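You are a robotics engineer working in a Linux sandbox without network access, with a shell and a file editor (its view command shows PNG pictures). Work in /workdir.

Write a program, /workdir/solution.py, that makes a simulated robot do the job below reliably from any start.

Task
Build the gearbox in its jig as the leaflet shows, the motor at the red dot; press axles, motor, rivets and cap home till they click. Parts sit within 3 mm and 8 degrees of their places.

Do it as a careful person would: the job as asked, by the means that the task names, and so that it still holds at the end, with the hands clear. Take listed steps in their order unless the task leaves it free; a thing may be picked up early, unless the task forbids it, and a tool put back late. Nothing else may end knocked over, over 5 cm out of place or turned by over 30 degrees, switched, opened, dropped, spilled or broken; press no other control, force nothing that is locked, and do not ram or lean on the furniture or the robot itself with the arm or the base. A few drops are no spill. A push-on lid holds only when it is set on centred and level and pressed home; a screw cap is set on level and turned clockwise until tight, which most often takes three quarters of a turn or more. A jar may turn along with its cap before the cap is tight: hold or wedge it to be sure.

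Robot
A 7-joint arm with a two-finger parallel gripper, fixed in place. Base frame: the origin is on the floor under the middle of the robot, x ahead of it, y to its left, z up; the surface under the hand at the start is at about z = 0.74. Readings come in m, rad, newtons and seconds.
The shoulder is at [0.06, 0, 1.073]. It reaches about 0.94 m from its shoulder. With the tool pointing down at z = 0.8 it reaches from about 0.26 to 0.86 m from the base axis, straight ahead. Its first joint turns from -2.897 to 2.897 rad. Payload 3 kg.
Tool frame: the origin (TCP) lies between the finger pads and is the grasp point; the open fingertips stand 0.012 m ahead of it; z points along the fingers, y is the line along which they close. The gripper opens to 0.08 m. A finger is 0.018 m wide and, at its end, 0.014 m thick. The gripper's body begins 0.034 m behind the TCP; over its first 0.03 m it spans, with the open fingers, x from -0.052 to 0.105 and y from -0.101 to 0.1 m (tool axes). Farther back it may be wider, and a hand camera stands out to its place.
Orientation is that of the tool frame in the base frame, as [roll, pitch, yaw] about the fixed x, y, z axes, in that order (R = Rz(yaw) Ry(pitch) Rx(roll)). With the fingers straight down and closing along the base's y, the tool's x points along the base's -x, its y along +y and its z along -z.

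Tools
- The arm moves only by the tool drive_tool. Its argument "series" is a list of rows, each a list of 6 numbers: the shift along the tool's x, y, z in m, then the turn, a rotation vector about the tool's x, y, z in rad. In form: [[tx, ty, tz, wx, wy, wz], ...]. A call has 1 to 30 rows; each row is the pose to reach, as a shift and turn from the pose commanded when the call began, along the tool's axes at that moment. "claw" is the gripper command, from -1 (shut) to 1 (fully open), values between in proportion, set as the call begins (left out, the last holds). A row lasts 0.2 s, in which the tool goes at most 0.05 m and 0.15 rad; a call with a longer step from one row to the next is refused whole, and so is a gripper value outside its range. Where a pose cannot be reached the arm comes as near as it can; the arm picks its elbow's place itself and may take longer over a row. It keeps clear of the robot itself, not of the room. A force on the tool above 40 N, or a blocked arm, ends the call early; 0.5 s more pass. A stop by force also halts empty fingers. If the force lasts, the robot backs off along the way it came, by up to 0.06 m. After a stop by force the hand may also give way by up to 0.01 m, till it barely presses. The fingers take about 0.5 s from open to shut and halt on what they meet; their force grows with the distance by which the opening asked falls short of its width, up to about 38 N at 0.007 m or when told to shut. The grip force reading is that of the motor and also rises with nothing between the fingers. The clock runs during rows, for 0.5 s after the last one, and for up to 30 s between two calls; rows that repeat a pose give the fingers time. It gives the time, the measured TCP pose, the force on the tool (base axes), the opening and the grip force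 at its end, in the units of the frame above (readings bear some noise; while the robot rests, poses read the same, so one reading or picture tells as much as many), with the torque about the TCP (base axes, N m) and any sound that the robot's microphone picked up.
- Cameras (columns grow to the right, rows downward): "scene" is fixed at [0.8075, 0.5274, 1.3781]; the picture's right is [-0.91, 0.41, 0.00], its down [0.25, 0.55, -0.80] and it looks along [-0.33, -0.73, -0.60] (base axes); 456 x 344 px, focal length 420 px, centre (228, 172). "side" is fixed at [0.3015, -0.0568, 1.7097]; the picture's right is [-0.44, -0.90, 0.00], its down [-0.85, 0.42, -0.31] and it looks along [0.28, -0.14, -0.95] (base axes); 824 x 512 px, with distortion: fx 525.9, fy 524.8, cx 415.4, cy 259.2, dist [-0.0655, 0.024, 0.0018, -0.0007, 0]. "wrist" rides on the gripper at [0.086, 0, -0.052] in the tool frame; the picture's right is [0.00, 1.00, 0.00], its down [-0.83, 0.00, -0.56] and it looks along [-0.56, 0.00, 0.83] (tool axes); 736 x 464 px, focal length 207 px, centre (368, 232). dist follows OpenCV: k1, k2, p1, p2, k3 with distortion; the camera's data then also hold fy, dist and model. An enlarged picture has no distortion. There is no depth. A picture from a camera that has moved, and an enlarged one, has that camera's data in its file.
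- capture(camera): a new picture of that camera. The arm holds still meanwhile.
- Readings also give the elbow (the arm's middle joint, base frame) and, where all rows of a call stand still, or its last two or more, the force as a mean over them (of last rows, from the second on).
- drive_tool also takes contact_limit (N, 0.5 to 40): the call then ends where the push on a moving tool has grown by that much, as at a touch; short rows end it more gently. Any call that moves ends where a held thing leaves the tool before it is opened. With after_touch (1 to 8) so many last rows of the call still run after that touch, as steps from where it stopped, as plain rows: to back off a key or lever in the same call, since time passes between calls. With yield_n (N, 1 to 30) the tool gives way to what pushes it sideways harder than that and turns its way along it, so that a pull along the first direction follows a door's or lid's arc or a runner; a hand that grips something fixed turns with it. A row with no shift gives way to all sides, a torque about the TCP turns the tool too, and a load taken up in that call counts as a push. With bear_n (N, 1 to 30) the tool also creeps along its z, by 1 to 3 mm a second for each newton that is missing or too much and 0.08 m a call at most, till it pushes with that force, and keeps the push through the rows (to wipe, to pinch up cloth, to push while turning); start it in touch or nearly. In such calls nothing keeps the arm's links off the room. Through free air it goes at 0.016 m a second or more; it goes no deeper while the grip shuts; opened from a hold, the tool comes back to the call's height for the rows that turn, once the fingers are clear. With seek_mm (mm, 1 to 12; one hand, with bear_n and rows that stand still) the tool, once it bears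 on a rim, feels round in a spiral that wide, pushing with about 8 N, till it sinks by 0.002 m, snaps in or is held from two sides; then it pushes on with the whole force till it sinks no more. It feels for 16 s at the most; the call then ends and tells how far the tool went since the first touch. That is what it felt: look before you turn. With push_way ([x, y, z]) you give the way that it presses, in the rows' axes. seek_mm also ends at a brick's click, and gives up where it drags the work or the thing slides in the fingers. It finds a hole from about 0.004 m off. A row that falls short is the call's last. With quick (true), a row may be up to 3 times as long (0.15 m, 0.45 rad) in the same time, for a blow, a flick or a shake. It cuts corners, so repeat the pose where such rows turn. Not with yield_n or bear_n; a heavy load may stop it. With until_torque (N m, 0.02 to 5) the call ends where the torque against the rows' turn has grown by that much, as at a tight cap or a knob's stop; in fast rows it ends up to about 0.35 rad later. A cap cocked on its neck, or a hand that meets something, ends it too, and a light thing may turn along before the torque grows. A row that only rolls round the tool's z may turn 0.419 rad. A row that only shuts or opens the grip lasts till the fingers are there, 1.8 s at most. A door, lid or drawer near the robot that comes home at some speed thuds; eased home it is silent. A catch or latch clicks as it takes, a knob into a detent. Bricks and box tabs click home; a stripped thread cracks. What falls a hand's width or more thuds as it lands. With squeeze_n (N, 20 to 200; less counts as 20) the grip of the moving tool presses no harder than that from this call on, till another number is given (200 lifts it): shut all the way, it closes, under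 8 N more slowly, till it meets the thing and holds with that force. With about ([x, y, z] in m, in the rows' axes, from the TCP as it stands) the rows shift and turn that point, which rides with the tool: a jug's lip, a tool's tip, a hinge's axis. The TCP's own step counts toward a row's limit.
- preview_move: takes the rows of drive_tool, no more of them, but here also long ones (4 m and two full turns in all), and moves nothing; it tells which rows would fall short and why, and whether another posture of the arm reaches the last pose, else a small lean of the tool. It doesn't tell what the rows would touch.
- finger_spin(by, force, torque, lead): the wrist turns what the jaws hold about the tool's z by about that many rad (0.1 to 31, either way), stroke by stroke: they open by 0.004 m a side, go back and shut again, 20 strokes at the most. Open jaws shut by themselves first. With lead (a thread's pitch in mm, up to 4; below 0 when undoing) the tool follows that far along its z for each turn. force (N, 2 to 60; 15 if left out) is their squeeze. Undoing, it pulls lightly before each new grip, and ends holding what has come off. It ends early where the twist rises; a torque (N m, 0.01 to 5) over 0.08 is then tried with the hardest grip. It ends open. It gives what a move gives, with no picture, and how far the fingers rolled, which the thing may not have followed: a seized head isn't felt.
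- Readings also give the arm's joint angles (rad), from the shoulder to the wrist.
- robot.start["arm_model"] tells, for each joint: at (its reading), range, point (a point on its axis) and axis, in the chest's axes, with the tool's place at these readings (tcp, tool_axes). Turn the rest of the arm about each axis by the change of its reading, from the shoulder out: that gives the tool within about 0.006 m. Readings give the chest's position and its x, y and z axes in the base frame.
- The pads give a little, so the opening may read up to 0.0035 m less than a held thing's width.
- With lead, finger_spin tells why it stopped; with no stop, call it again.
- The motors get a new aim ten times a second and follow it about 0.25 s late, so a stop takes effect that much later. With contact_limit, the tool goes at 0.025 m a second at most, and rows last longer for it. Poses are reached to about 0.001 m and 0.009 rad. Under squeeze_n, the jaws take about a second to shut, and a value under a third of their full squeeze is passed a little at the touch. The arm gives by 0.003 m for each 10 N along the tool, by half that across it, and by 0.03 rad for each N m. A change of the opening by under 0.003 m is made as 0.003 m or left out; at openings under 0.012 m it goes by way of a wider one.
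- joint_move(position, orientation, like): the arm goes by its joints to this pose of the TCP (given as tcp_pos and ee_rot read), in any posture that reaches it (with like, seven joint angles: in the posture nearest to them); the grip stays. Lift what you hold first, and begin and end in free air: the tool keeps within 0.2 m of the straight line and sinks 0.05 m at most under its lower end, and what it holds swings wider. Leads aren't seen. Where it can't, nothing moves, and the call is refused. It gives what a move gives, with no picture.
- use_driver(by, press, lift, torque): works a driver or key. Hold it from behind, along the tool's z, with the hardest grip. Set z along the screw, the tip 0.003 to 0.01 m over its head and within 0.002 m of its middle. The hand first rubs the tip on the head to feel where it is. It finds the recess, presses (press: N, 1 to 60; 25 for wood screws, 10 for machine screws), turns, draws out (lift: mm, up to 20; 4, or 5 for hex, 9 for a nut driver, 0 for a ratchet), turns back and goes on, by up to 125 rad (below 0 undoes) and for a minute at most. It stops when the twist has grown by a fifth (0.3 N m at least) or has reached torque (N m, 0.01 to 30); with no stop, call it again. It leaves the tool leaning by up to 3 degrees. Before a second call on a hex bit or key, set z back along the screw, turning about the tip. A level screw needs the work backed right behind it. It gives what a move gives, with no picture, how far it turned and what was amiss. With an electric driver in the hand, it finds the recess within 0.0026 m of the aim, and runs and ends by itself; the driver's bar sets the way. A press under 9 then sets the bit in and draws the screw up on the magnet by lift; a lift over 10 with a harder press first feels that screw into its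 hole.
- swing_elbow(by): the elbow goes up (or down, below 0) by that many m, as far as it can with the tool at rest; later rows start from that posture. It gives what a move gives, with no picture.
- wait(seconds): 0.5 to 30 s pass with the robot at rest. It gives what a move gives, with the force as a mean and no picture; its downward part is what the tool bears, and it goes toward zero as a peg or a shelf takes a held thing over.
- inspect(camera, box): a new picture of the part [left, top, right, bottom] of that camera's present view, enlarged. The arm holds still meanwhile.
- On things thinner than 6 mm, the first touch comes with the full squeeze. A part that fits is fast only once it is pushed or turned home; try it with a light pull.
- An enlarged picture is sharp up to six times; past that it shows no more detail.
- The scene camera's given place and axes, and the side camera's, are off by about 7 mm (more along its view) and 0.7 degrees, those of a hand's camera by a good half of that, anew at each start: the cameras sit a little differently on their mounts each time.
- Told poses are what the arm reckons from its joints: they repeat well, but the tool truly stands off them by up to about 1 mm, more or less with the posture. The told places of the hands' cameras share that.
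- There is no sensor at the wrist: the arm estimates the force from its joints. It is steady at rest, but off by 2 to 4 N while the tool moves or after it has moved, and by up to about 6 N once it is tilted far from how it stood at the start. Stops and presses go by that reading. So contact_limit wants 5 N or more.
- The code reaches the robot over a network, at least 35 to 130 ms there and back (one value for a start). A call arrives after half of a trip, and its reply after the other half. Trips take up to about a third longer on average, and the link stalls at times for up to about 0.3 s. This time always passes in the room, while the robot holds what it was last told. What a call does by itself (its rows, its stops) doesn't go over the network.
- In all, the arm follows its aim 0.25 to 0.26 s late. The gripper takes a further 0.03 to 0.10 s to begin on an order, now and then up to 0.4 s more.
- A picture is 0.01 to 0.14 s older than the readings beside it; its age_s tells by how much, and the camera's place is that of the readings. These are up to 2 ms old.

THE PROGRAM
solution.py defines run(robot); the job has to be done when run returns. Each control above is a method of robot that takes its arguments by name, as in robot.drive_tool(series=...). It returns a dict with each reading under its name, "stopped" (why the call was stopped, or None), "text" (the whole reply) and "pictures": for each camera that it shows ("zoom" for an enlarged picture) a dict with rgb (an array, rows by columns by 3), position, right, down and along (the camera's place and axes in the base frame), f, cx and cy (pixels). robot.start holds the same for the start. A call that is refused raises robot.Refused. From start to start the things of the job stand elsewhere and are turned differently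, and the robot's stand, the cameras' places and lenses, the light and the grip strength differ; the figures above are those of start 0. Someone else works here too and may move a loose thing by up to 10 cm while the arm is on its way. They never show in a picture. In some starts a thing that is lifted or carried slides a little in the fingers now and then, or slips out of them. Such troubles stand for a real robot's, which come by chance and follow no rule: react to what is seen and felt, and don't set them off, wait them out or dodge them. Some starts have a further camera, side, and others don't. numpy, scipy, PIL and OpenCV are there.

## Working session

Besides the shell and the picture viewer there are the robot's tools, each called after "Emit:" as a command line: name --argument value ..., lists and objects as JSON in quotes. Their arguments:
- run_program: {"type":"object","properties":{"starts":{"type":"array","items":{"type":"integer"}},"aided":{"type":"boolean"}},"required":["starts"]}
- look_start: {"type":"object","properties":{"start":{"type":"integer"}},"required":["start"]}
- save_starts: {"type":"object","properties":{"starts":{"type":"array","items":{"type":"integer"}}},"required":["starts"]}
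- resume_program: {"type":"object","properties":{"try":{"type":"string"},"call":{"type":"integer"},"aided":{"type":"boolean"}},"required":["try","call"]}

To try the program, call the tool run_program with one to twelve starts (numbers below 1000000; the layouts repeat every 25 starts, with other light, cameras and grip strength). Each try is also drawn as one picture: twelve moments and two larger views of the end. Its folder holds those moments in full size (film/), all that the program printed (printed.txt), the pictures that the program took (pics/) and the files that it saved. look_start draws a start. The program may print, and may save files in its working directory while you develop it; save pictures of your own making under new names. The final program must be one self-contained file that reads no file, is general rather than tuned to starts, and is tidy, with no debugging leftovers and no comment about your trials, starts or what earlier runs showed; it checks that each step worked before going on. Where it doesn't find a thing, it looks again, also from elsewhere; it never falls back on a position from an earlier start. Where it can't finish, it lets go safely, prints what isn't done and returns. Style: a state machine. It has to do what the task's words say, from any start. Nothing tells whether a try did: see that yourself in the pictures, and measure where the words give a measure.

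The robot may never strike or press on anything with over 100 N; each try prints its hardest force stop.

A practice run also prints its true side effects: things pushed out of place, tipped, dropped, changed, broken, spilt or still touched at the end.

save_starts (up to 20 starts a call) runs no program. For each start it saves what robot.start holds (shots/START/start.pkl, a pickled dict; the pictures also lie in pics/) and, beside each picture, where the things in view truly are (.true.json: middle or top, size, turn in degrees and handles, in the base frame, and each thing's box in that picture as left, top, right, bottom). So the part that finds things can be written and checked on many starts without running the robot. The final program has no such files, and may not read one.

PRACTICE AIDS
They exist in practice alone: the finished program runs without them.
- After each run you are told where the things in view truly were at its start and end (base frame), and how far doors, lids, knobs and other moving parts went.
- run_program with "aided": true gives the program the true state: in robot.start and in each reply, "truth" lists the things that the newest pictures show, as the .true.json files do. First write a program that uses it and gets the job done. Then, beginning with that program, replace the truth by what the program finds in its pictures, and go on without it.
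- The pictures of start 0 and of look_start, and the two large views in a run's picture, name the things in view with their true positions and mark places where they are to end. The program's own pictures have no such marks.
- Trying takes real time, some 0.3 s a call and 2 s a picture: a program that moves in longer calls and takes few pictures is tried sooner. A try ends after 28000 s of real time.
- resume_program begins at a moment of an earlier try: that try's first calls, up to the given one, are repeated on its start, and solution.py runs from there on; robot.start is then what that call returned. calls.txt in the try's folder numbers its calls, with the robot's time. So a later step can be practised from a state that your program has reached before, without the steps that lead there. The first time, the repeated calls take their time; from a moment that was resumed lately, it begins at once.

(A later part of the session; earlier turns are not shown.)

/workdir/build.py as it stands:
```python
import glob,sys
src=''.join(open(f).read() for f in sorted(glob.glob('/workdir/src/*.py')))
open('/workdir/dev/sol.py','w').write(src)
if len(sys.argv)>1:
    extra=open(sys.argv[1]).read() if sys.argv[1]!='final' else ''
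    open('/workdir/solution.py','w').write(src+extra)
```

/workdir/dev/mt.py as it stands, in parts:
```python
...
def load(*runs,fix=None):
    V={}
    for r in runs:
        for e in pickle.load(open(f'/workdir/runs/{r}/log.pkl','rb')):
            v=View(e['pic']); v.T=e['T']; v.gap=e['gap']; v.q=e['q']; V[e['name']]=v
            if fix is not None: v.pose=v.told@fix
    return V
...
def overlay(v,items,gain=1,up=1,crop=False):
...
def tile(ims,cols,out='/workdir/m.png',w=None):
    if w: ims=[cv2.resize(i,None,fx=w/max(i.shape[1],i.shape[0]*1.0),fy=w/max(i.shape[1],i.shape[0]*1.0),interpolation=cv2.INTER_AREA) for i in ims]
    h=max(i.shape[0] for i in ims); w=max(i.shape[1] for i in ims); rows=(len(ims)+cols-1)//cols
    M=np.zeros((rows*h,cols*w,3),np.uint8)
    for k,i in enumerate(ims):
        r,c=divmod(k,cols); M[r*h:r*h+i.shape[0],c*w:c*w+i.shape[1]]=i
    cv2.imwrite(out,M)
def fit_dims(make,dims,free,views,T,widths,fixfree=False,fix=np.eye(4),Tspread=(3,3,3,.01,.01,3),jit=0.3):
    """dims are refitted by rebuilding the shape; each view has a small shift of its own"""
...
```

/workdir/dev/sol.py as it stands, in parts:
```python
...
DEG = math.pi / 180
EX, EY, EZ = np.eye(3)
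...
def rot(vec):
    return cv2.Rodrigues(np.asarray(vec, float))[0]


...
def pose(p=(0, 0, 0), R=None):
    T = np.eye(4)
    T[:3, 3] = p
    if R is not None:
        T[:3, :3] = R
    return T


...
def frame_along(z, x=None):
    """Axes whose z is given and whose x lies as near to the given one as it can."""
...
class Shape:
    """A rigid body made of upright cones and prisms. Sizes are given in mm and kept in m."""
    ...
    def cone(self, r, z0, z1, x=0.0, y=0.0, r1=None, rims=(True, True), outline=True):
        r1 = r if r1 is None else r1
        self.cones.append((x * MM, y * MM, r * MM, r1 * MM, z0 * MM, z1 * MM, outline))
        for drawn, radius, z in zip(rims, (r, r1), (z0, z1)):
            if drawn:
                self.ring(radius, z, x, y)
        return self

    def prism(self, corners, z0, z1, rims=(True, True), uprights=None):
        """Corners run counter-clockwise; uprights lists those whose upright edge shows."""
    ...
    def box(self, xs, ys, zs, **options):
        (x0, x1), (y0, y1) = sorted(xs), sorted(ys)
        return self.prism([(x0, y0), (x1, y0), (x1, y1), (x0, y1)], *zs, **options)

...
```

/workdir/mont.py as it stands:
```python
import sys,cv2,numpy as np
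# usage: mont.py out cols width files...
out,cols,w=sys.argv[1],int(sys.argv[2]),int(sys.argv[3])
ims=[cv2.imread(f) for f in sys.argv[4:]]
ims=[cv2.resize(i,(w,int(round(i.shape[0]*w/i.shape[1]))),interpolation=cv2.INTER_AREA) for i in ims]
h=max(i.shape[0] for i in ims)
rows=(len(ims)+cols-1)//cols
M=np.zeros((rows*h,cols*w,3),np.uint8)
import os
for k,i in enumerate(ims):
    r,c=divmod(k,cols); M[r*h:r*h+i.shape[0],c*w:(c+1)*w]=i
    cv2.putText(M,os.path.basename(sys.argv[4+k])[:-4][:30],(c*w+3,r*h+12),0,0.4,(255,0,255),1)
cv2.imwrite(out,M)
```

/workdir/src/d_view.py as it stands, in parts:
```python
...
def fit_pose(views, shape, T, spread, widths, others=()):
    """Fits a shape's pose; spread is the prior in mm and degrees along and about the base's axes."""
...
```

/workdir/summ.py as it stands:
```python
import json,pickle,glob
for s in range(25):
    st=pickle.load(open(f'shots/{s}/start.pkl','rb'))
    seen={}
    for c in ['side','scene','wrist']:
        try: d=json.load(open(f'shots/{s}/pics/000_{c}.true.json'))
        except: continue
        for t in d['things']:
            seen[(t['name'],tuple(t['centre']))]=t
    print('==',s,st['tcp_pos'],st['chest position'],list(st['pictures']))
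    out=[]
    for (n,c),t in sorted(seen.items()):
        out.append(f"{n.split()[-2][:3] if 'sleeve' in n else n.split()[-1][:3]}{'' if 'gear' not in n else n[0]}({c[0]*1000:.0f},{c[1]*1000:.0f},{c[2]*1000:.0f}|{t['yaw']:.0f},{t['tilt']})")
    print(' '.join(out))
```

View /workdir/start0/pics/000_wrist.png

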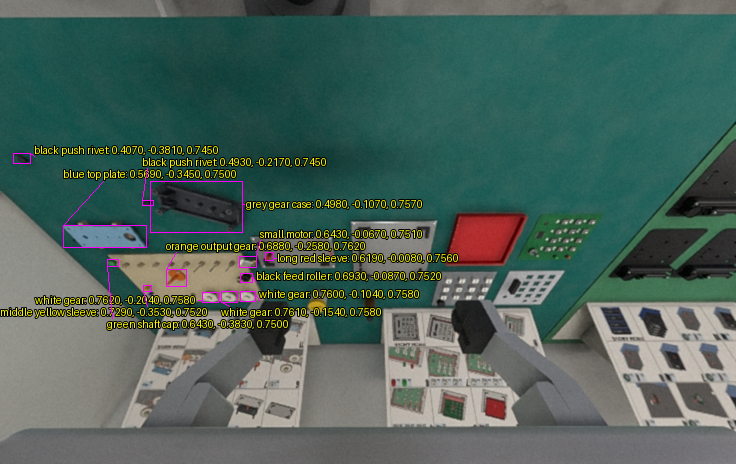

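View /workdir/shots/0/pics/000_side.png

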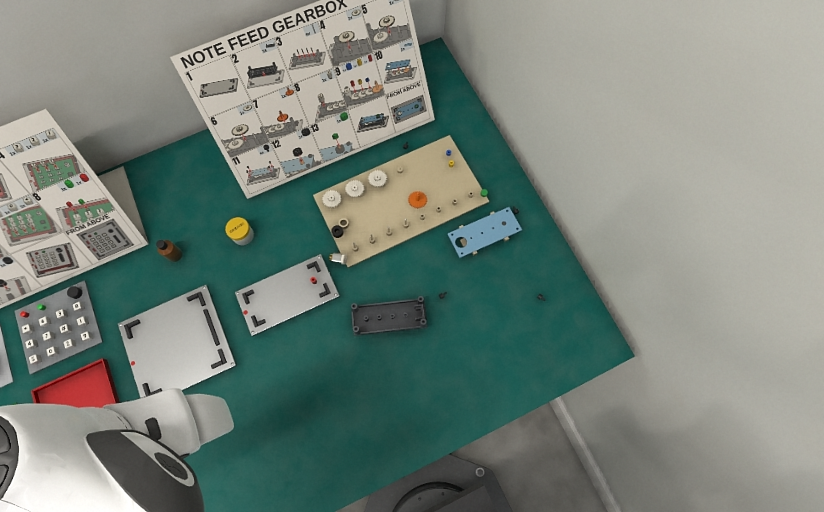

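```bash
cd /workdir && python summ.py | cut -c1-900; ls pics | head; cat shots/0/pics/000_side.true.json | head -60
```

```text
== 0 [0.4013, 0.2158, 1.0606] [0.0, -0.0, 1.073] ['scene', 'wrist', 'side']
rol(693,-87,752|-121,0) riv(407,-381,745|-155,90) riv(493,-217,745|-80,90) riv(586,-424,745|-89,90) riv(812,-291,745|-42,90) pla(569,-345,750|-91,0) cap(643,-383,750|-6,0) casg(498,-107,757|71,0) red(619,-8,756|-57,0) yel(729,-353,752|-143,0) geao(688,-258,762|-163,0) blu(755,-360,750|-95,0) mot(643,-67,751|91,73) geaw(760,-104,758|-89,0) geaw(761,-154,758|-89,0) geaw(762,-204,758|-89,0)
== 1 [0.4655, 0.2508, 1.0609] [0.0, -0.0, 1.0731] ['scene', 'wrist', 'side']
rol(604,181,746|57,0) riv(356,448,745|-130,90) riv(536,422,746|-148,51) riv(591,315,745|-152,90) riv(653,147,745|-164,90) pla(710,185,750|-47,0) cap(860,216,744|169,0) casg(462,252,757|-137,0) red(837,356,754|160,0) yel(633,411,752|-148,0) geao(762,405,770|-45,0) res(710,185,744|-47,0) mot(584,560,748|-15,90) geaw(656,511,758|-45,0) geaw(691,476,758|-45,0) geaw(727,440,758|-45,0)
== 2 [0.0637, -0.4087, 0.986] [0.0001, -0.0, 1.0731] ['scene', 'wrist', 'side']
rol(96,-609,746|161,0) riv(219,-765,745|113,90) riv(242,-679,751|33,90) riv(405,-594,751|-74,90) riv(425,-543,751|12,90) pla(193,-562,750|-132,0) cap(142,-703,744|88,0) casg(282,-402,757|112,0) red(372,-371,748|-127,0) yel(459,-692,746|52,0) geao(376,-670,762|91,0) blu(344,-563,750|80,0) mot(489,-486,748|64,90) geaw(440,-656,758|-135,0) geaw(475,-621,758|-135,0) geaw(511,-585,758|-135,0)
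== 3 [0.1312, 0.4366, 1.0284] [-0.0, -0.0002, 1.0729] ['scene', 'wrist', 'side']
rol(465,208,746|39,0) riv(494,268,745|44,90) riv(537,184,745|-39,90) riv(798,194,745|-28,90) riv(858,250,745|83,90) pla(666,210,750|-45,0) cap(559,271,744|20,0) casg(379,345,757|-10,0) red(458,604,748|175,0) yel(817,296,752|-142,0) geao(747,378,762|11,0) blu(582,112,744|4,0) mot(492,475,757|159,90) geaw(656,511,758|-45,0) geaw(691,476,758|-45,0) geaw(727,440,758|-45,0)
== 4 [0.2043, 0.3808, 1.0775] [-0.0, 0.0001, 1.073] ['scene', 'wrist', 'side']
rol(816,398,751|86,33) riv(544,506,745|-168,90) riv(774,444,746|46,103) riv(841,256,745|148,90) riv(874,267,745|89,90) pla(649,152,750|-41,0) cap(579,309,744|-35,0) casg(337,323,757|146,0) red(535,553,748|19,0) yel(803,189,746|-141,0) geao(796,328,762|87,0) mot(555,381,748|83,90) geaw(656,511,758|-45,0) geaw(691,476,758|-45,0) geaw(727,440,758|-45,0)
== 5 [0.4391, 0.206, 1.0787] [0.0, -0.0, 1.073] ['scene', 'wrist', 'side']
rol(599,440,752|-48,0) riv(327,398,745|44,90) riv(390,244,745|-47,90) riv(457,488,753|-42,90) pla(615,185,750|-44,0) cap(677,241,744|129,0) casg(470,316,757|-161,0) red(743,301,754|-149,0) yel(677,385,752|136,0) geao(754,435,762|-21,0) res(615,185,744|-44,0) blu(430,512,752|-142,0) mot(582,490,754|-73,90) geaw(616,548,758|-46,0) geaw(651,513,758|-46,0) geaw(686,477,758|-46,0)
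== 6 [0.3998, 0.0463, 1.062] [-0.0001, 0.0, 1.0729] ['scene', 'wrist', 'side']
rol(792,-301,752|94,0) riv(587,-146,745|50,90) riv(641,-243,751|-77,90) riv(765,56,745|-110,90) riv(826,-144,745|-138,90) pla(583,-271,750|-91,0) cap(400,-134,744|111,0) casg(435,9,757|-18,0) red(739,-57,754|-73,0) yel(521,-327,746|-129,0) geao(775,-202,770|-90,0) blu(542,-38,744|-16,0) mot(696,23,748|-124,90) geaw(775,-152,758|-90,0) geaw(775,-102,758|-90,0) geaw(775,-52,758|-90,0)
== 7 [0.41, -0.2593, 0.9769] [-0.0002, -0.0001, 1.073] ['scene', 'wrist', 'side']
rol(584,-177,746|-95,0) riv(441,-202,745|78,90) riv(603,-276,745|-89,90) riv(658,-343,751|-138,90) riv(694,11,745|-127,90) pla(496,-329,750|-62,0) cap(526,68,744|-58,0) casg(469,-97,757|69,0) red(813,-362,748|-111,0) yel(694,-430,746|-94,0) geao(802,-285,762|-93,0) blu(817,-418,744|-6,0) mot(752,-18,748|136,90) geaw(775,-202,758|-90,0) geaw(775,-152,758|-90,0) geaw(775,-102,758|-90,0)
== 8 [0.2602, -0.3175, 1.0243] [-0.0, 0.0001, 1.073] ['scene', 'wrist', 'side']
rol(635,-150,750|-125,21) riv(518,-391,745|142,90) riv(559,-147,745|-36,90) riv(633,-352,745|155,90) riv(764,68,745|54,90) pla(570,-273,750|-90,0) cap(702,-277,750|63,0) casg(396,-176,757|59,0) red(694,121,748|79,0) yel(611,-385,746|100,0) geao(752,-232,762|100,0) blu(759,21,744|-73,0) mot(631,13,756|-114,90) geaw(783,-160,758|-91,0) geaw(783,-110,758|-91,0) geaw(784,-60,758|-91,0)
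== 9 [0.2153, -0.2578, 1.037] [0.0002, 0.0001, 1.0731] ['scene', 'wrist', 'side']
rol(723,-276,752|-83,0) riv(478,-292,745|-83,90) riv(528,-195,745|155,90) riv(567,-289,745|-7,90) riv(778,120,745|-102,90) pla(452,-194,750|-98,0) cap(707,80,744|60,0) casg(464,2,757|43,0) red(829,167,748|-61,0) yel(639,-335,746|-90,0) geao(754,-189,762|112,0) blu(529,105,744|-28,0) mot(726,34,752|90,106) geaw(775,-103,758|-90,0) geaw(775,-53,758|-90,0) geaw(775,-3,758|-90,0)
== 10 [0.4279, 0.3241, 1.0184] [0.0, -0.0001, 1.0731] ['scene', 'wrist', 'side']
rol(550,311,746|-81,0) riv(493,589,745|-123,90) riv(596,600,745|25,90) riv(599,362,746|-99,103) riv(774,316,751|-36,90) pla(655,181,750|-22,0) cap(803,284,750|-153,0) casg(900,278,757|50,0) red(560,538,748|144,0) yel(495,197,746|33,0) geao(745,355,762|40,0) blu(502,372,744|133,0) mot(540,503,748|44,90) geaw(656,511,758|-45,0) geaw(691,476,758|-45,0) geaw(727,440,758|-45,0)
== 11 [0.4687, -0.0248, 0.9869] [0.0002, -0.0001, 1.0732] ['scene', 'wrist', 'side']
rol(623,-332,746|-167,0) riv(417,-124,745|-162,90) riv(587,14,745|140,90) riv(715,-64,751|-66,90) riv(819,-197,748|8,180) pla(492,-228,750|-84,0) cap(797,-163,750|-85,0) casg(453,66,757|119,0) red(826,-315,748|86,0) yel(716,-320,746|-176,0) geao(747,-168,762|-121,0) blu(464,-115,744|-107,0) mot(715,80,748|-173,90) geaw(775,-102,758|-90,0) geaw(775,-52,758|-90,0) geaw(775,-2,758|-90,0)
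== 12 [0.3795, 0.2846, 1.0571] [-0.0001, -0.0001, 1.0731] ['scene', 'wrist', 'side']
rol(708,-210,752|-124,0) riv(511,-282,745|75,90) riv(639,-81,751|-97,90) riv(718,-351,745|-167,90) riv(817,-266,748|-12,180) pla(574,-241,750|-95,0) cap(571,-74,744|-26,0) casg(449,-96,757|165,0) red(673,-325,748|163,0) yel(818,-194,745|92,90) geao(775,-152,770|-90,0) blu(549,-120,744|-145,0) mot(728,17,754|49,91) geaw(775,-102,758|-90,0) geaw(775,-52,758|-90,0) geaw(775,-2,758|-90,0)
== 13 [0.4734, -0.2564, 0.9838] [-0.0001, 0.0001, 1.0731] ['scene', 'wrist', 'side']
rol(765,-335,746|61,0) riv(413,-99,745|60,90) riv(540,-322,745|143,90) riv(551,-108,745|13,90) riv(849,-286,745|-130,90) pla(570,-223,750|-90,0) cap(684,-352,744|163,0) casg(492,-22,757|-171,0) red(718,-314,748|137,0) yel(593,-51,746|87,0) geao(735,-200,762|76,0) blu(722,182,744|72,0) mot(625,11,751|180,73) geaw(775,-102,758|-90,0) geaw(775,-52,758|-90,0) geaw(775,-2,758|-90,0)
== 14 [0.4701, -0.1207, 1.0663] [-0.0001, 0.0001, 1.0729] ['scene', 'wrist', 'side']
rol(705,-489,746|-144,0) riv(485,-219,745|-87,90) riv(611,-391,745|-90,90) riv(721,-65,745|164,90) riv(779,-360,751|-162,90) pla(570,-372,750|-90,0) cap(665,-112,747|9,90) casg(417,-69,757|-84,0) red(768,-468,748|-105,0) yel(635,-444,746|20,0) geao(741,-402,762|-123,0) blu(712,-14,744|98,0) mot(718,-152,766|-90,0) geaw(775,-252,758|-90,0) geaw(775,-202,758|-90,0) geaw(775,-152,758|-90,0)
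== 15 [0.396, 0.0807, 1.0542] [-0.0, 0.0, 1.073] ['scene', 'wrist', 'side']
rol(694,305,746|-39,0) riv(663,238,754|26,92) riv(666,119,745|48,90) riv(678,472,751|-83,90) riv(789,247,745|-82,90) pla(638,267,750|-49,0) cap(622,385,744|73,0) casg(490,358,757|-167,0) red(577,406,748|-52,0) yel(745,419,752|108,0) geao(820,416,762|11,0) blu(421,451,744|-61,0) mot(569,549,751|135,76) geaw(656,582,758|-45,0) geaw(691,546,758|-45,0) geaw(727,511,758|-45,0)
== 16 [0.3959, -0.2806, 1.0489] [0.0001, 0.0, 1.0729] ['scene', 'wrist', 'side']
rol(572,-96,746|67,0) riv(715,-334,751|99,90) riv(724,-422,745|-134,90) riv(742,-318,751|151,90) riv(769,-11,745|-106,90) pla(559,-357,750|-97,0) cap(784,-452,744|121,0) casg(486,-154,757|85,0) red(646,-419,748|-94,0) yel(679,-414,746|163,0) geao(723,-238,762|85,0) blu(442,-385,744|60,0) mot(625,-71,749|-13,97) geaw(775,-203,758|-90,0) geaw(775,-153,758|-90,0) geaw(775,-103,758|-90,0)
== 17 [0.3565, -0.3292, 1.0592] [-0.0001, 0.0001, 1.073] ['scene', 'wrist', 'side']
rol(471,-304,746|167,0) riv(449,107,745|150,90) riv(473,-240,745|-104,90) riv(616,-200,745|17,90) riv(858,-371,745|-79,90) pla(575,-255,750|-92,0) cap(704,-368,744|49,180) casg(447,-56,757|13,0) red(688,-191,754|39,0) yel(645,-281,752|-14,0) geao(781,-320,762|151,0) res(575,-255,744|-92,0) mot(611,-84,748|77,90) geaw(776,-68,758|-89,0) geaw(777,-118,758|-89,0) geaw(778,-168,758|-89,0)
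== 18 [0.4216, 0.2404, 0.9884] [0.0, -0.0001, 1.073] ['scene', 'wrist', 'side']
rol(490,655,746|42,0) riv(514,476,745|90,90) riv(536,596,745|34,90) riv(664,425,751|126,90) riv(683,359,751|-33,90) pla(637,269,750|-44,0) cap(854,360,744|91,0) casg(440,435,757|127,0) red(535,451,748|-59,0) yel(528,229,746|134,0) geao(716,469,762|103,0) blu(586,397,744|-10,0) mot(436,585,756|-113,90) geaw(620,617,758|-45,0) geaw(656,582,758|-45,0) geaw(691,546,758|-45,0)
== 19 [0.4222, -0.1841, 0.9802] [-0.0, -0.0001, 1.0729] ['scene', 'wrist', 'side']
rol(849,-308,746|177,0) riv(414,-161,745|137,90) riv(630,-290,745|-156,77) riv(703,-119,751|-24,90) riv(814,-319,745|95,90) pla(442,-191,750|-116,0) cap(525,-144,744|137,0) casg(390,61,757|32,0) red(715,88,748|-89,0) yel(641,-65,752|-4,0) geao(764,-218,762|81,0) blu(713,-85,750|-111,0) mot(699,-27,754|-166,90) geaw(775,-102,758|-90,0) geaw(775,-52,758|-90,0) geaw(775,-2,758|-90,0)
== 20 [-0.1733, 0.5073, 1.0325] [-0.0, -0.0001, 1.0729] ['scene', 'wrist', 'side']
rol(396,732,752|-80,0) riv(96,804,745|-2,90) riv(229,736,751|164,90) riv(481,610,745|-69,90) riv(490,665,745|33,90) pla(365,557,750|-1,0) cap(470,508,744|149,0) casg(342,427,757|2,0) red(59,695,748|-83,0) yel(409,697,752|68,0) geao(358,778,762|-158,0) blu(306,620,744|84,0) mot(113,686,748|167,90) geaw(171,785,758|0,0) geaw(221,785,758|0,0) geaw(271,785,758|0,0)
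== 21 [0.412, 0.1038, 1.0647] [-0.0001, 0.0, 1.0729] ['scene', 'wrist', 'side']
rol(839,174,746|105,0) riv(514,24,745|-126,90) riv(600,-128,745|101,90) riv(690,94,745|172,90) riv(716,184,745|-160,90) pla(514,-239,750|-70,0) cap(686,-107,750|70,0) casg(392,-27,757|55,0) red(753,-320,748|-159,0) yel(722,97,746|-62,0) geao(765,-221,762|-27,0) blu(721,-272,750|-77,0) mot(730,-38,754|-148,90) geaw(775,-102,758|-90,0) geaw(775,-52,758|-90,0) geaw(775,-2,758|-90,0)
== 22 [0.4953, -0.0226, 1.0654] [0.0002, 0.0002, 1.0729] ['scene', 'wrist', 'side']
rol(761,326,752|143,0) riv(461,201,745|-34,90) riv(527,560,745|-98,90) riv(553,584,745|32,90) riv(624,505,745|138,90) pla(647,164,750|-77,0) cap(741,237,750|66,0) casg(375,321,757|47,0) red(501,359,748|-118,0) yel(595,535,746|-10,0) geao(777,383,770|-50,0) blu(462,271,744|-6,0) mot(543,508,748|130,90) geaw(680,497,758|-50,0) geaw(712,459,758|-50,0) geaw(745,421,758|-50,0)
== 23 [0.4916, -0.0626, 1.0487] [0.0, -0.0001, 1.073] ['scene', 'wrist', 'side']
rol(709,158,746|-106,0) riv(637,-91,751|39,90) riv(700,-108,751|18,90) riv(704,-305,745|53,90) riv(791,-156,754|-7,180) pla(530,-169,750|-97,0) cap(861,-306,744|9,0) casg(514,0,757|141,0) red(675,96,745|-90,90) yel(549,-313,746|-128,0) geao(785,-229,762|-134,0) blu(757,-317,744|7,0) mot(693,-23,754|-125,90) geaw(775,-102,758|-90,0) geaw(775,-52,758|-90,0) geaw(775,-2,758|-90,0)
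== 24 [0.2281, -0.4564, 1.0183] [0.0, 0.0, 1.0728] ['scene', 'wrist', 'side']
rol(801,-487,750|-124,25) riv(428,-294,745|-18,90) riv(623,-535,745|143,90) riv(713,-501,745|61,90) riv(721,-367,751|78,90) pla(584,-405,750|-91,0) cap(793,-138,744|64,0) casg(491,-192,757|-133,0) red(384,-201,748|177,0) yel(725,-403,752|155,0) geao(775,-352,770|-90,0) blu(385,-374,744|40,0) mot(726,-106,748|29,90) geaw(775,-302,758|-90,0) geaw(775,-252,758|-90,0) geaw(775,-202,758|-90,0)
{"time_s": 0.0, "things": [{"name": "grey gear case", "centre": [0.498, -0.107, 0.757], "size": [0.136, 0.054, 0.034], "yaw": 71.0, "tilt": 0, "foot_top_z": [0.74, 0.774], "box": [351, 296, 427, 336]}, {"name": "white gear", "centre": [0.76, -0.104, 0.758], "size": [0.035, 0.035, 0.008], "yaw": -89.0, "tilt": 0, "foot_top_z": [0.754, 0.761], "box": [322, 190, 342, 208]}, {"name": "white gear", "centre": [0.761, -0.154, 0.758], "size": [0.035, 0.035, 0.008], "yaw": -89.0, "tilt": 0, "foot_top_z": [0.754, 0.761], "box": [345, 180, 364, 198]}, {"name": "white gear", "centre": [0.762, -0.204, 0.758], "size": [0.035, 0.035, 0.008], "yaw": -89.0, "tilt": 0, "foot_top_z": [0.754, 0.761], "box": [368, 170, 387, 188]}, {"name": "orange output gear", "centre": [0.688, -0.258, 0.762], "size": [0.035, 0.035, 0.033], "yaw": -163.0, "tilt": 0, "foot_top_z": [0.746, 0.779], "box": [408, 191, 427, 209]}, {"name": "long red sleeve", "centre": [0.619, -0.008, 0.756], "size": [0.009, 0.009, 0.016], "yaw": -57.0, "tilt": 0, "foot_top_z": [0.748, 0.764], "box": [310, 277, 317, 284]}, {"name": "middle yellow sleeve", "centre": [0.729, -0.353, 0.752], "size": [0.009, 0.009, 0.012], "yaw": -143.0, "tilt": 0, "foot_top_z": [0.746, 0.758], "box": [449, 160, 454, 168]}, {"name": "short blue sleeve", "centre": [0.755, -0.36, 0.75], "size":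 [0.009, 0.009, 0.008], "yaw": -95.0, "tilt": 0, "foot_top_z": [0.746, 0.754], "box": [446, 149, 451, 156]}, {"name": "blue top plate", "centre": [0.569, -0.345, 0.75], "size": [0.136, 0.054, 0.003], "yaw": -91.0, "tilt": 0, "foot_top_z": [0.749, 0.752], "box": [447, 206, 522, 258]}, {"name": "black feed roller", "centre": [0.693, -0.087, 0.752], "size": [0.021, 0.021, 0.012], "yaw": -121.0, "tilt": 0, "foot_top_z": [0.746, 0.758], "box": [332, 225, 343, 238]}, {"name": "small motor", "centre": [0.643, -0.067, 0.751], "size": [0.015, 0.02, 0.032], "yaw": 91.0, "tilt": 73, "foot_top_z": [0.737, 0.765], "box": [329, 252, 348, 264]}, {"name": "black push rivet", "centre": [0.493, -0.217, 0.745], "size": [0.01, 0.01, 0.016], "yaw": -80.0, "tilt": 90, "foot_top_z": [0.74, 0.75], "box": [439, 292, 447, 299]}, {"name": "black push rivet", "centre": [0.812, -0.291, 0.745], "size": [0.01, 0.01, 0.016], "yaw": -42.0, "tilt": 90, "foot_top_z": [0.74, 0.75], "box": [403, 142, 409, 149]}, {"name": "black push rivet", "centre": [0.586, -0.424, 0.745], "size": [0.01, 0.01, 0.016], "yaw": -89.0, "tilt": 90, "foot_top_z": [0.739, 0.751], "box": [513, 206, 520, 214]}, {"name": "black push rivet", "centre": [0.407, -0.381, 0.745], "size": [0.01, 0.01, 0.016], "yaw": -155.0, "tilt": 90, "foot_top_z": [0.74, 0.75], "box": [537, 293, 546, 301]}, {"name": "green shaft cap", "centre": [0.643, -0.383, 0.75], "size": [0.014, 0.014, 0.009], "yaw": -6.0, "tilt": 0, "foot_top_z": [0.746, 0.755], "box": [480, 189, 488, 197]}]}
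```

```bash
cd /workdir && ls runs/007_start0/*.png | head -40; python mont.py m.png 3 600 runs/007_start0/{motor,rivet,cap}_top.png runs/007_start0/{motor,rivet,cap}_obl.png runs/007_start0/{roller,out,axle}_obl.png
```

```text
runs/007_start0/axle_obl.png
runs/007_start0/axle_top.png
runs/007_start0/cap_obl.png
runs/007_start0/cap_top.png
runs/007_start0/case_obl.png
runs/007_start0/case_top.png
runs/007_start0/film.png
runs/007_start0/gear_obl.png
runs/007_start0/gear_top.png
runs/007_start0/h0_scene.png
runs/007_start0/h1_scene.png
runs/007_start0/h2_scene.png
runs/007_start0/h3_scene.png
runs/007_start0/h3_side.png
runs/007_start0/motor_obl.png
runs/007_start0/motor_top.png
runs/007_start0/out_obl.png
runs/007_start0/out_top.png
runs/007_start0/plate_obl.png
runs/007_start0/plate_top.png
runs/007_start0/rivet_obl.png
runs/007_start0/rivet_top.png
runs/007_start0/roller_obl.png
runs/007_start0/roller_top.png
```

View /workdir/m.png

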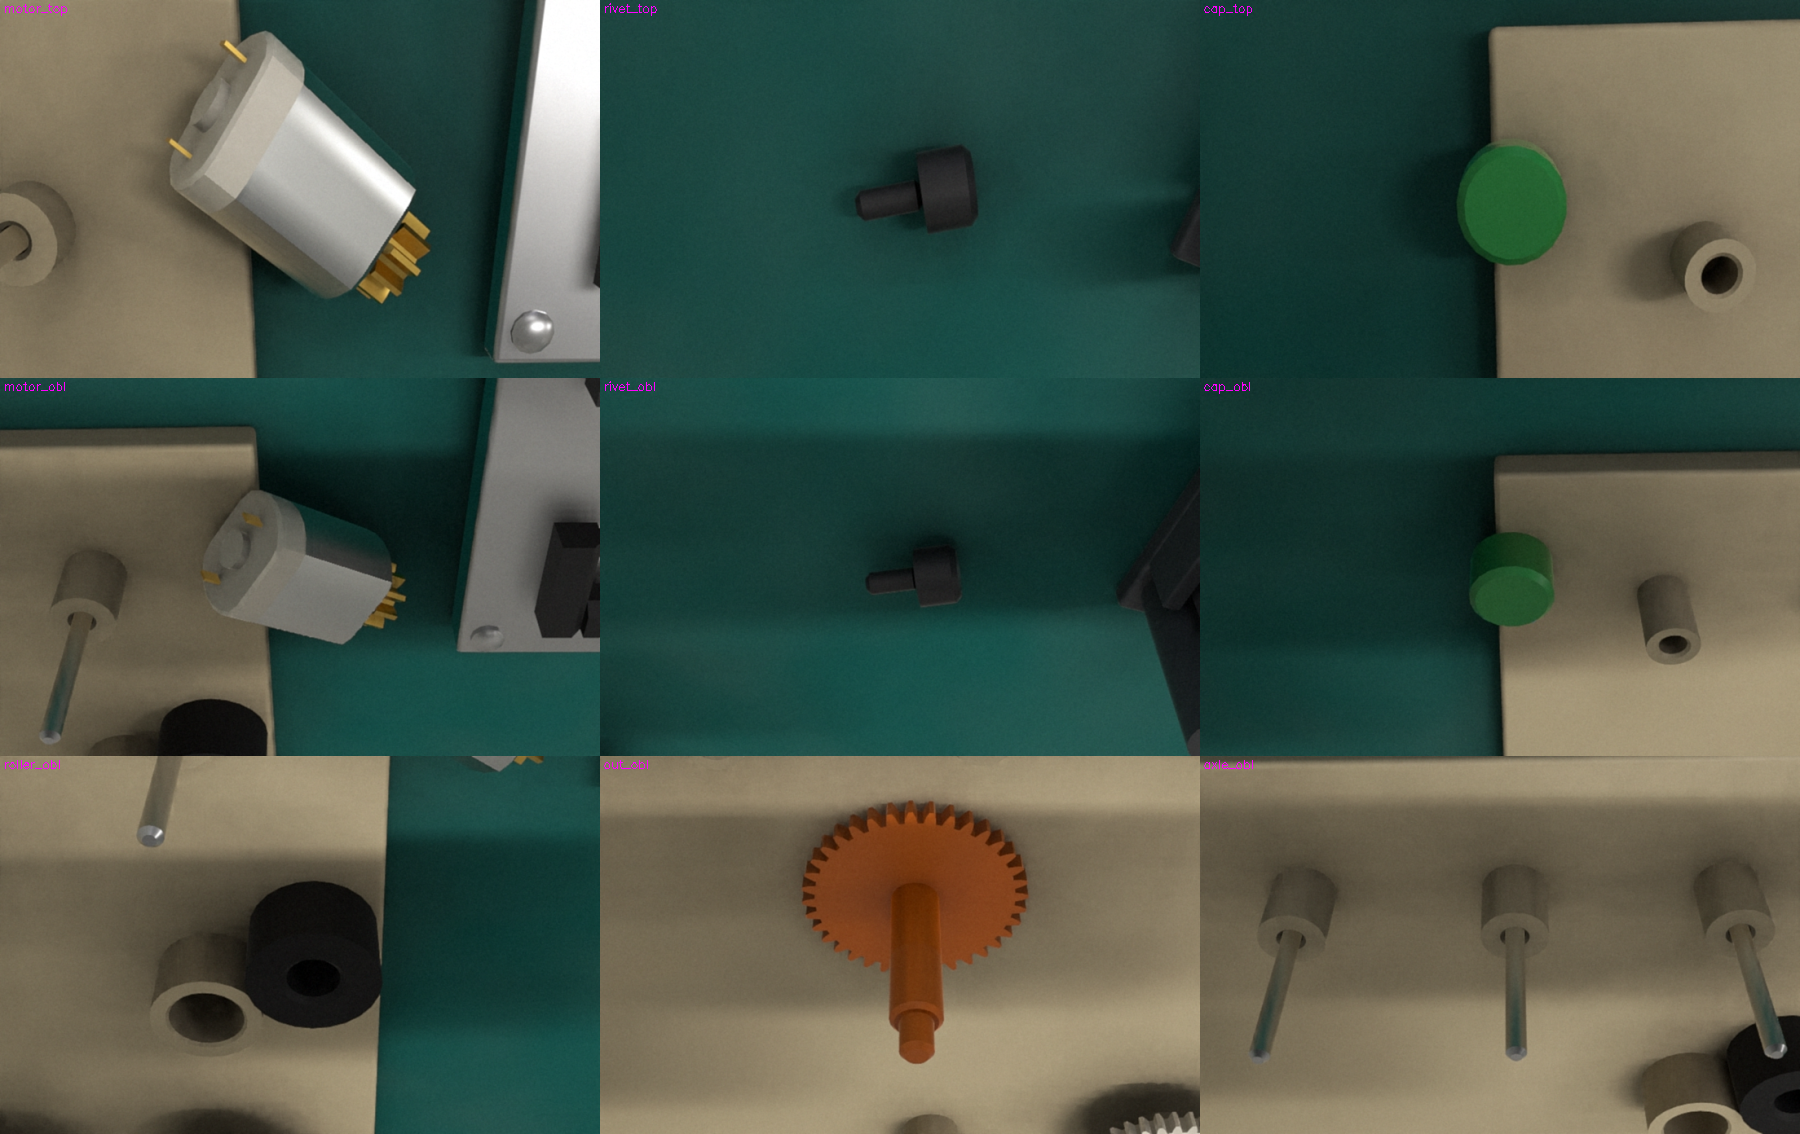

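```bash
cd /workdir && python mont.py m.png 3 600 runs/007_start0/h{0,1,2,3}_scene.png runs/007_start0/h3_side.png runs/008_start0/fing20.png; python -c "
import pickle,numpy as np
np.set_printoptions(precision=4,suppress=True,linewidth=150)
st=pickle.load(open('shots/0/start.pkl','rb'))
print(st.keys())
m=st['arm_model']
for k,v in m.items(): print(k,v if isinstance(v,str) else np.array(v))
print(st['text'][:1500])
"
```

```text
dict_keys(['stopped', 'text', 'time', 'tcp_pos', 'ee_rot', 'force', 'ft_torque', 'finger_gap', 'finger_force', 'joint angles', 'elbow', 'chest position', 'chest axes', 'pictures', 'arm_model'])
at [ 0.5632 -0.4283  0.0002  2.5403 -0.0002  1.028   0.5634]
range [[-2.8623  2.8623]
 [-1.7279  1.7279]
 [-2.8623  2.8623]
 [ 0.1047  3.0369]
 [-2.8623  2.8623]
 [-0.576   3.1241]
 [-3.6477  2.0769]]
point [[ 0.06    0.      0.    ]
 [ 0.06    0.      0.    ]
 [-0.051  -0.0701  0.2875]
 [ 0.0125 -0.03    0.3217]
 [ 0.3267  0.1685  0.1946]
 [ 0.3267  0.1685  0.1946]
 [ 0.4012  0.2155  0.0877]]
axis [[ 0.      0.      1.    ]
 [-0.5339  0.8455  0.    ]
 [-0.3511 -0.2217  0.9097]
 [-0.5341  0.8454 -0.0001]
 [ 0.7246  0.4577 -0.5152]
 [-0.5342  0.8454 -0.0003]
 [ 0.0014  0.0005 -1.    ]]
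slides [False False False False False False False]
tcp [ 0.4013  0.2156 -0.0123]
tool_axes [[-1.     -0.0002 -0.0014]
 [-0.0002  1.      0.0005]
 [ 0.0014  0.0005 -1.    ]]
time: 0.0
tcp_pos: [0.4013, 0.2158, 1.0606]
ee_rot: [-3.142, 0.002, -3.141]
force: [0.0, 0.0, 0.0]
ft_torque: [0.0, 0.0, 0.0]
finger_gap: 0.0799
finger_force: 0.2
joint angles: [0.564, -0.428, 0.0, 2.541, 0.0, 1.028, 0.564]
elbow: [0.0131, -0.0302, 1.3949]
chest position: [0.0, -0.0, 1.073]
chest axes: [[1.0, 0.0004, 0.0], [-0.0004, 1.0, 0.0], [0.0, 0.0, 1.0]]
```

View /workdir/m.png

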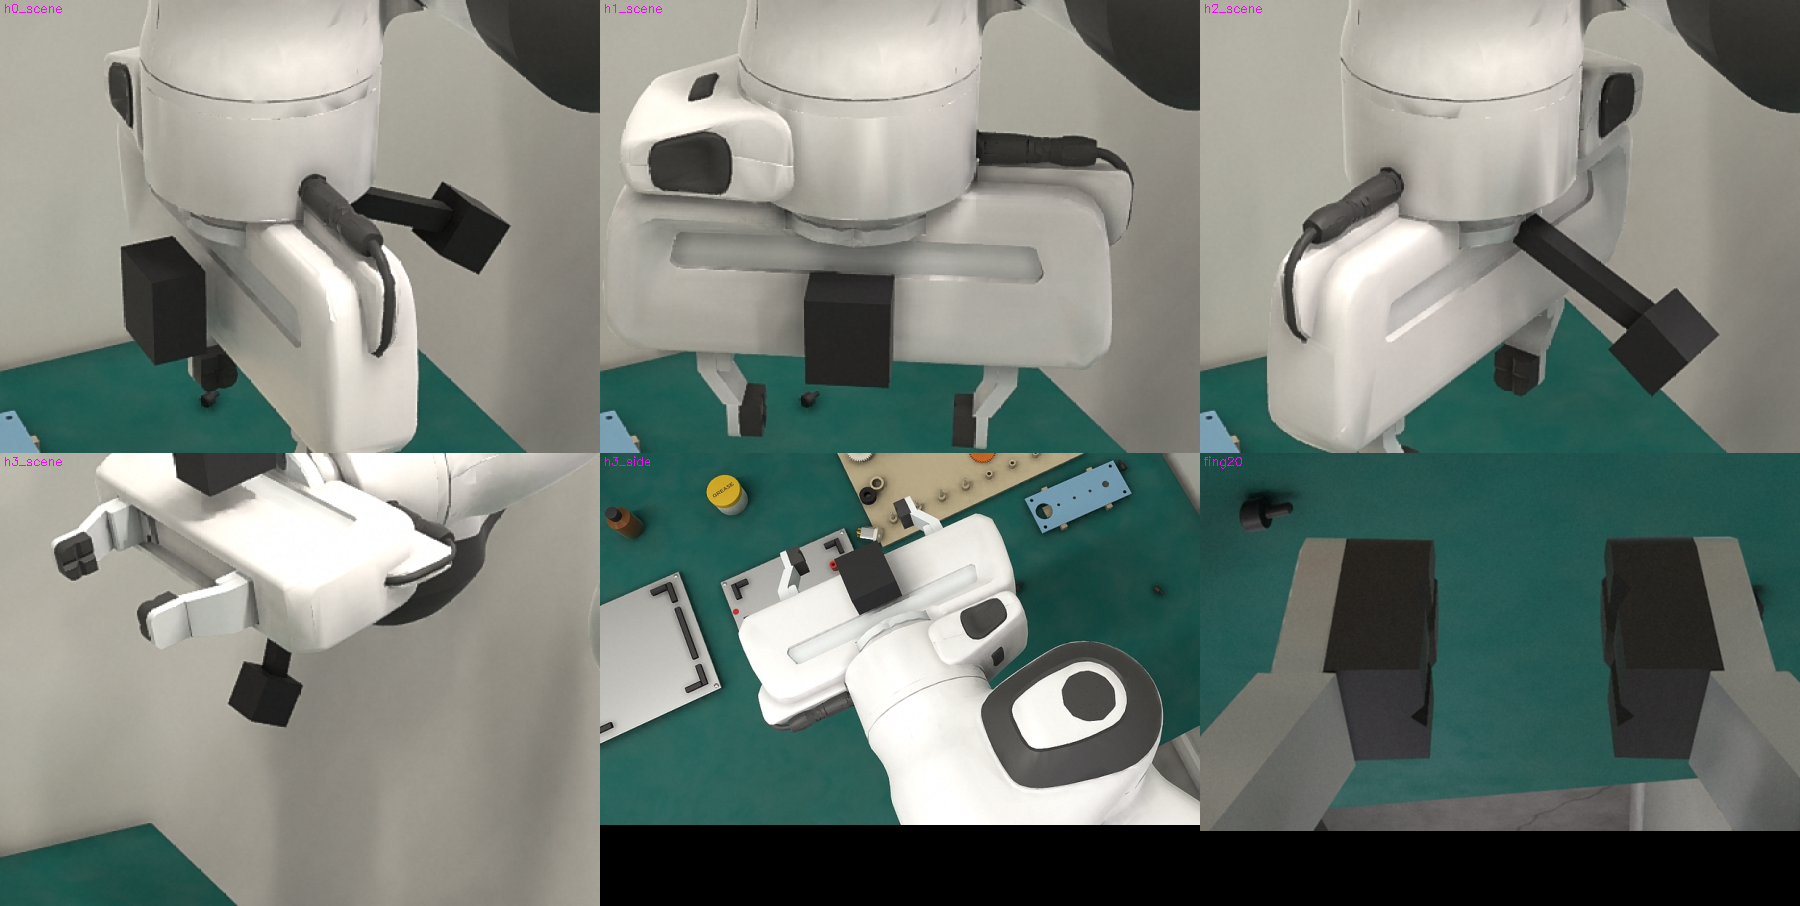

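```bash
cd /workdir && cat > dev/t_motor.py <<'E'
from mt import *
fix=pickle.load(open('/workdir/dev/fix0.pkl','rb'))
V=load('007_start0',fix=fix)
def section(r,h):
    a=math.asin(h/r); t=np.linspace(-a,a,9)
    side=np.c_[-r*np.sin(t),r*np.cos(t)]
    return np.vstack([side,-side])
def make(d):
    s=Shape(0.7)
    s.prism(section(d['r'],d['h']),d['z0'],d['z1'],uprights=(0,8,9,17))
    s.prism(section(d['r2'],d['h2']),d['z1'],32,uprights=(0,8,9,17))
    s.cone(d['rb'],32,d['zb'])
    s.cone(d['rp'],d['p0'],d['p1'],rims=(False,False),outline=False)
    for y in(-1,1): s.box((d['tx']-1,d['tx']+1),(y*d['ty']-.2,y*d['ty']+.2),(32,d['tz']))
    return s
d=dict(r=10,h=7.5,r2=10,h2=7.5,z0=7,z1=27,rb=3,zb=33.5,rp=4,p0=0,p1=6,tx=0,ty=7.5,tz=35)
vs=[V['motor_top'],V['motor_obl']]
best=[]
for yaw in range(0,360,10):
    ax=rot(EZ*yaw*DEG)@np.array([math.sin(73*DEG),0,math.cos(73*DEG)])
    R=frame_along(ax,EZ); T=pose(np.array([.643,-.067,.751])-ax*.016,R)
    T,m=fit_pose(vs,make(d),T,(3,3,3,10,10,10),(2,1.5,1,.6,.3,.15))
    best.append((m,yaw,T))
best.sort(key=lambda b:-b[0]); print([(round(b[0],2),b[1]) for b in best[:5]]); T=best[0][2]
d,T,_=fit_dims(make,d,['r','h','r2','h2','z0','z1','rb','zb','tx','ty','tz'],vs,T,(.6,.4,.3,.2,.15,.1),fix=fix,Tspread=(3,3,3,5,5,5))
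print(T)
tile([overlay(v,[(make(d),T)],up=2,crop=True) for v in vs],2)
E
python build.py && cd dev && python t_motor.py
```

```text
[(0.43, 230), (0.42, 210), (0.42, 220), (0.3, 60), (0.3, 70)]
met 0.63 r=10.12(0.05) h=7.11(0.05) r2=10.13(0.05) h2=7.17(0.04) z0=6.95(0.12) z1=26.73(0.03) rb=3.04(0.02) zb=33.54(0.03) tx=-0.06(0.06) ty=6.07(0.03) tz=35.02(0.04)
pose [651.834 -54.375 744.306] [ 24.592 -72.532  55.106] jitter max 0.32
[[-0.003 -0.798 -0.603  0.652]
 [ 0.367  0.56  -0.743 -0.054]
 [ 0.93  -0.223  0.291  0.744]
 [ 0.     0.     0.     1.   ]]
```

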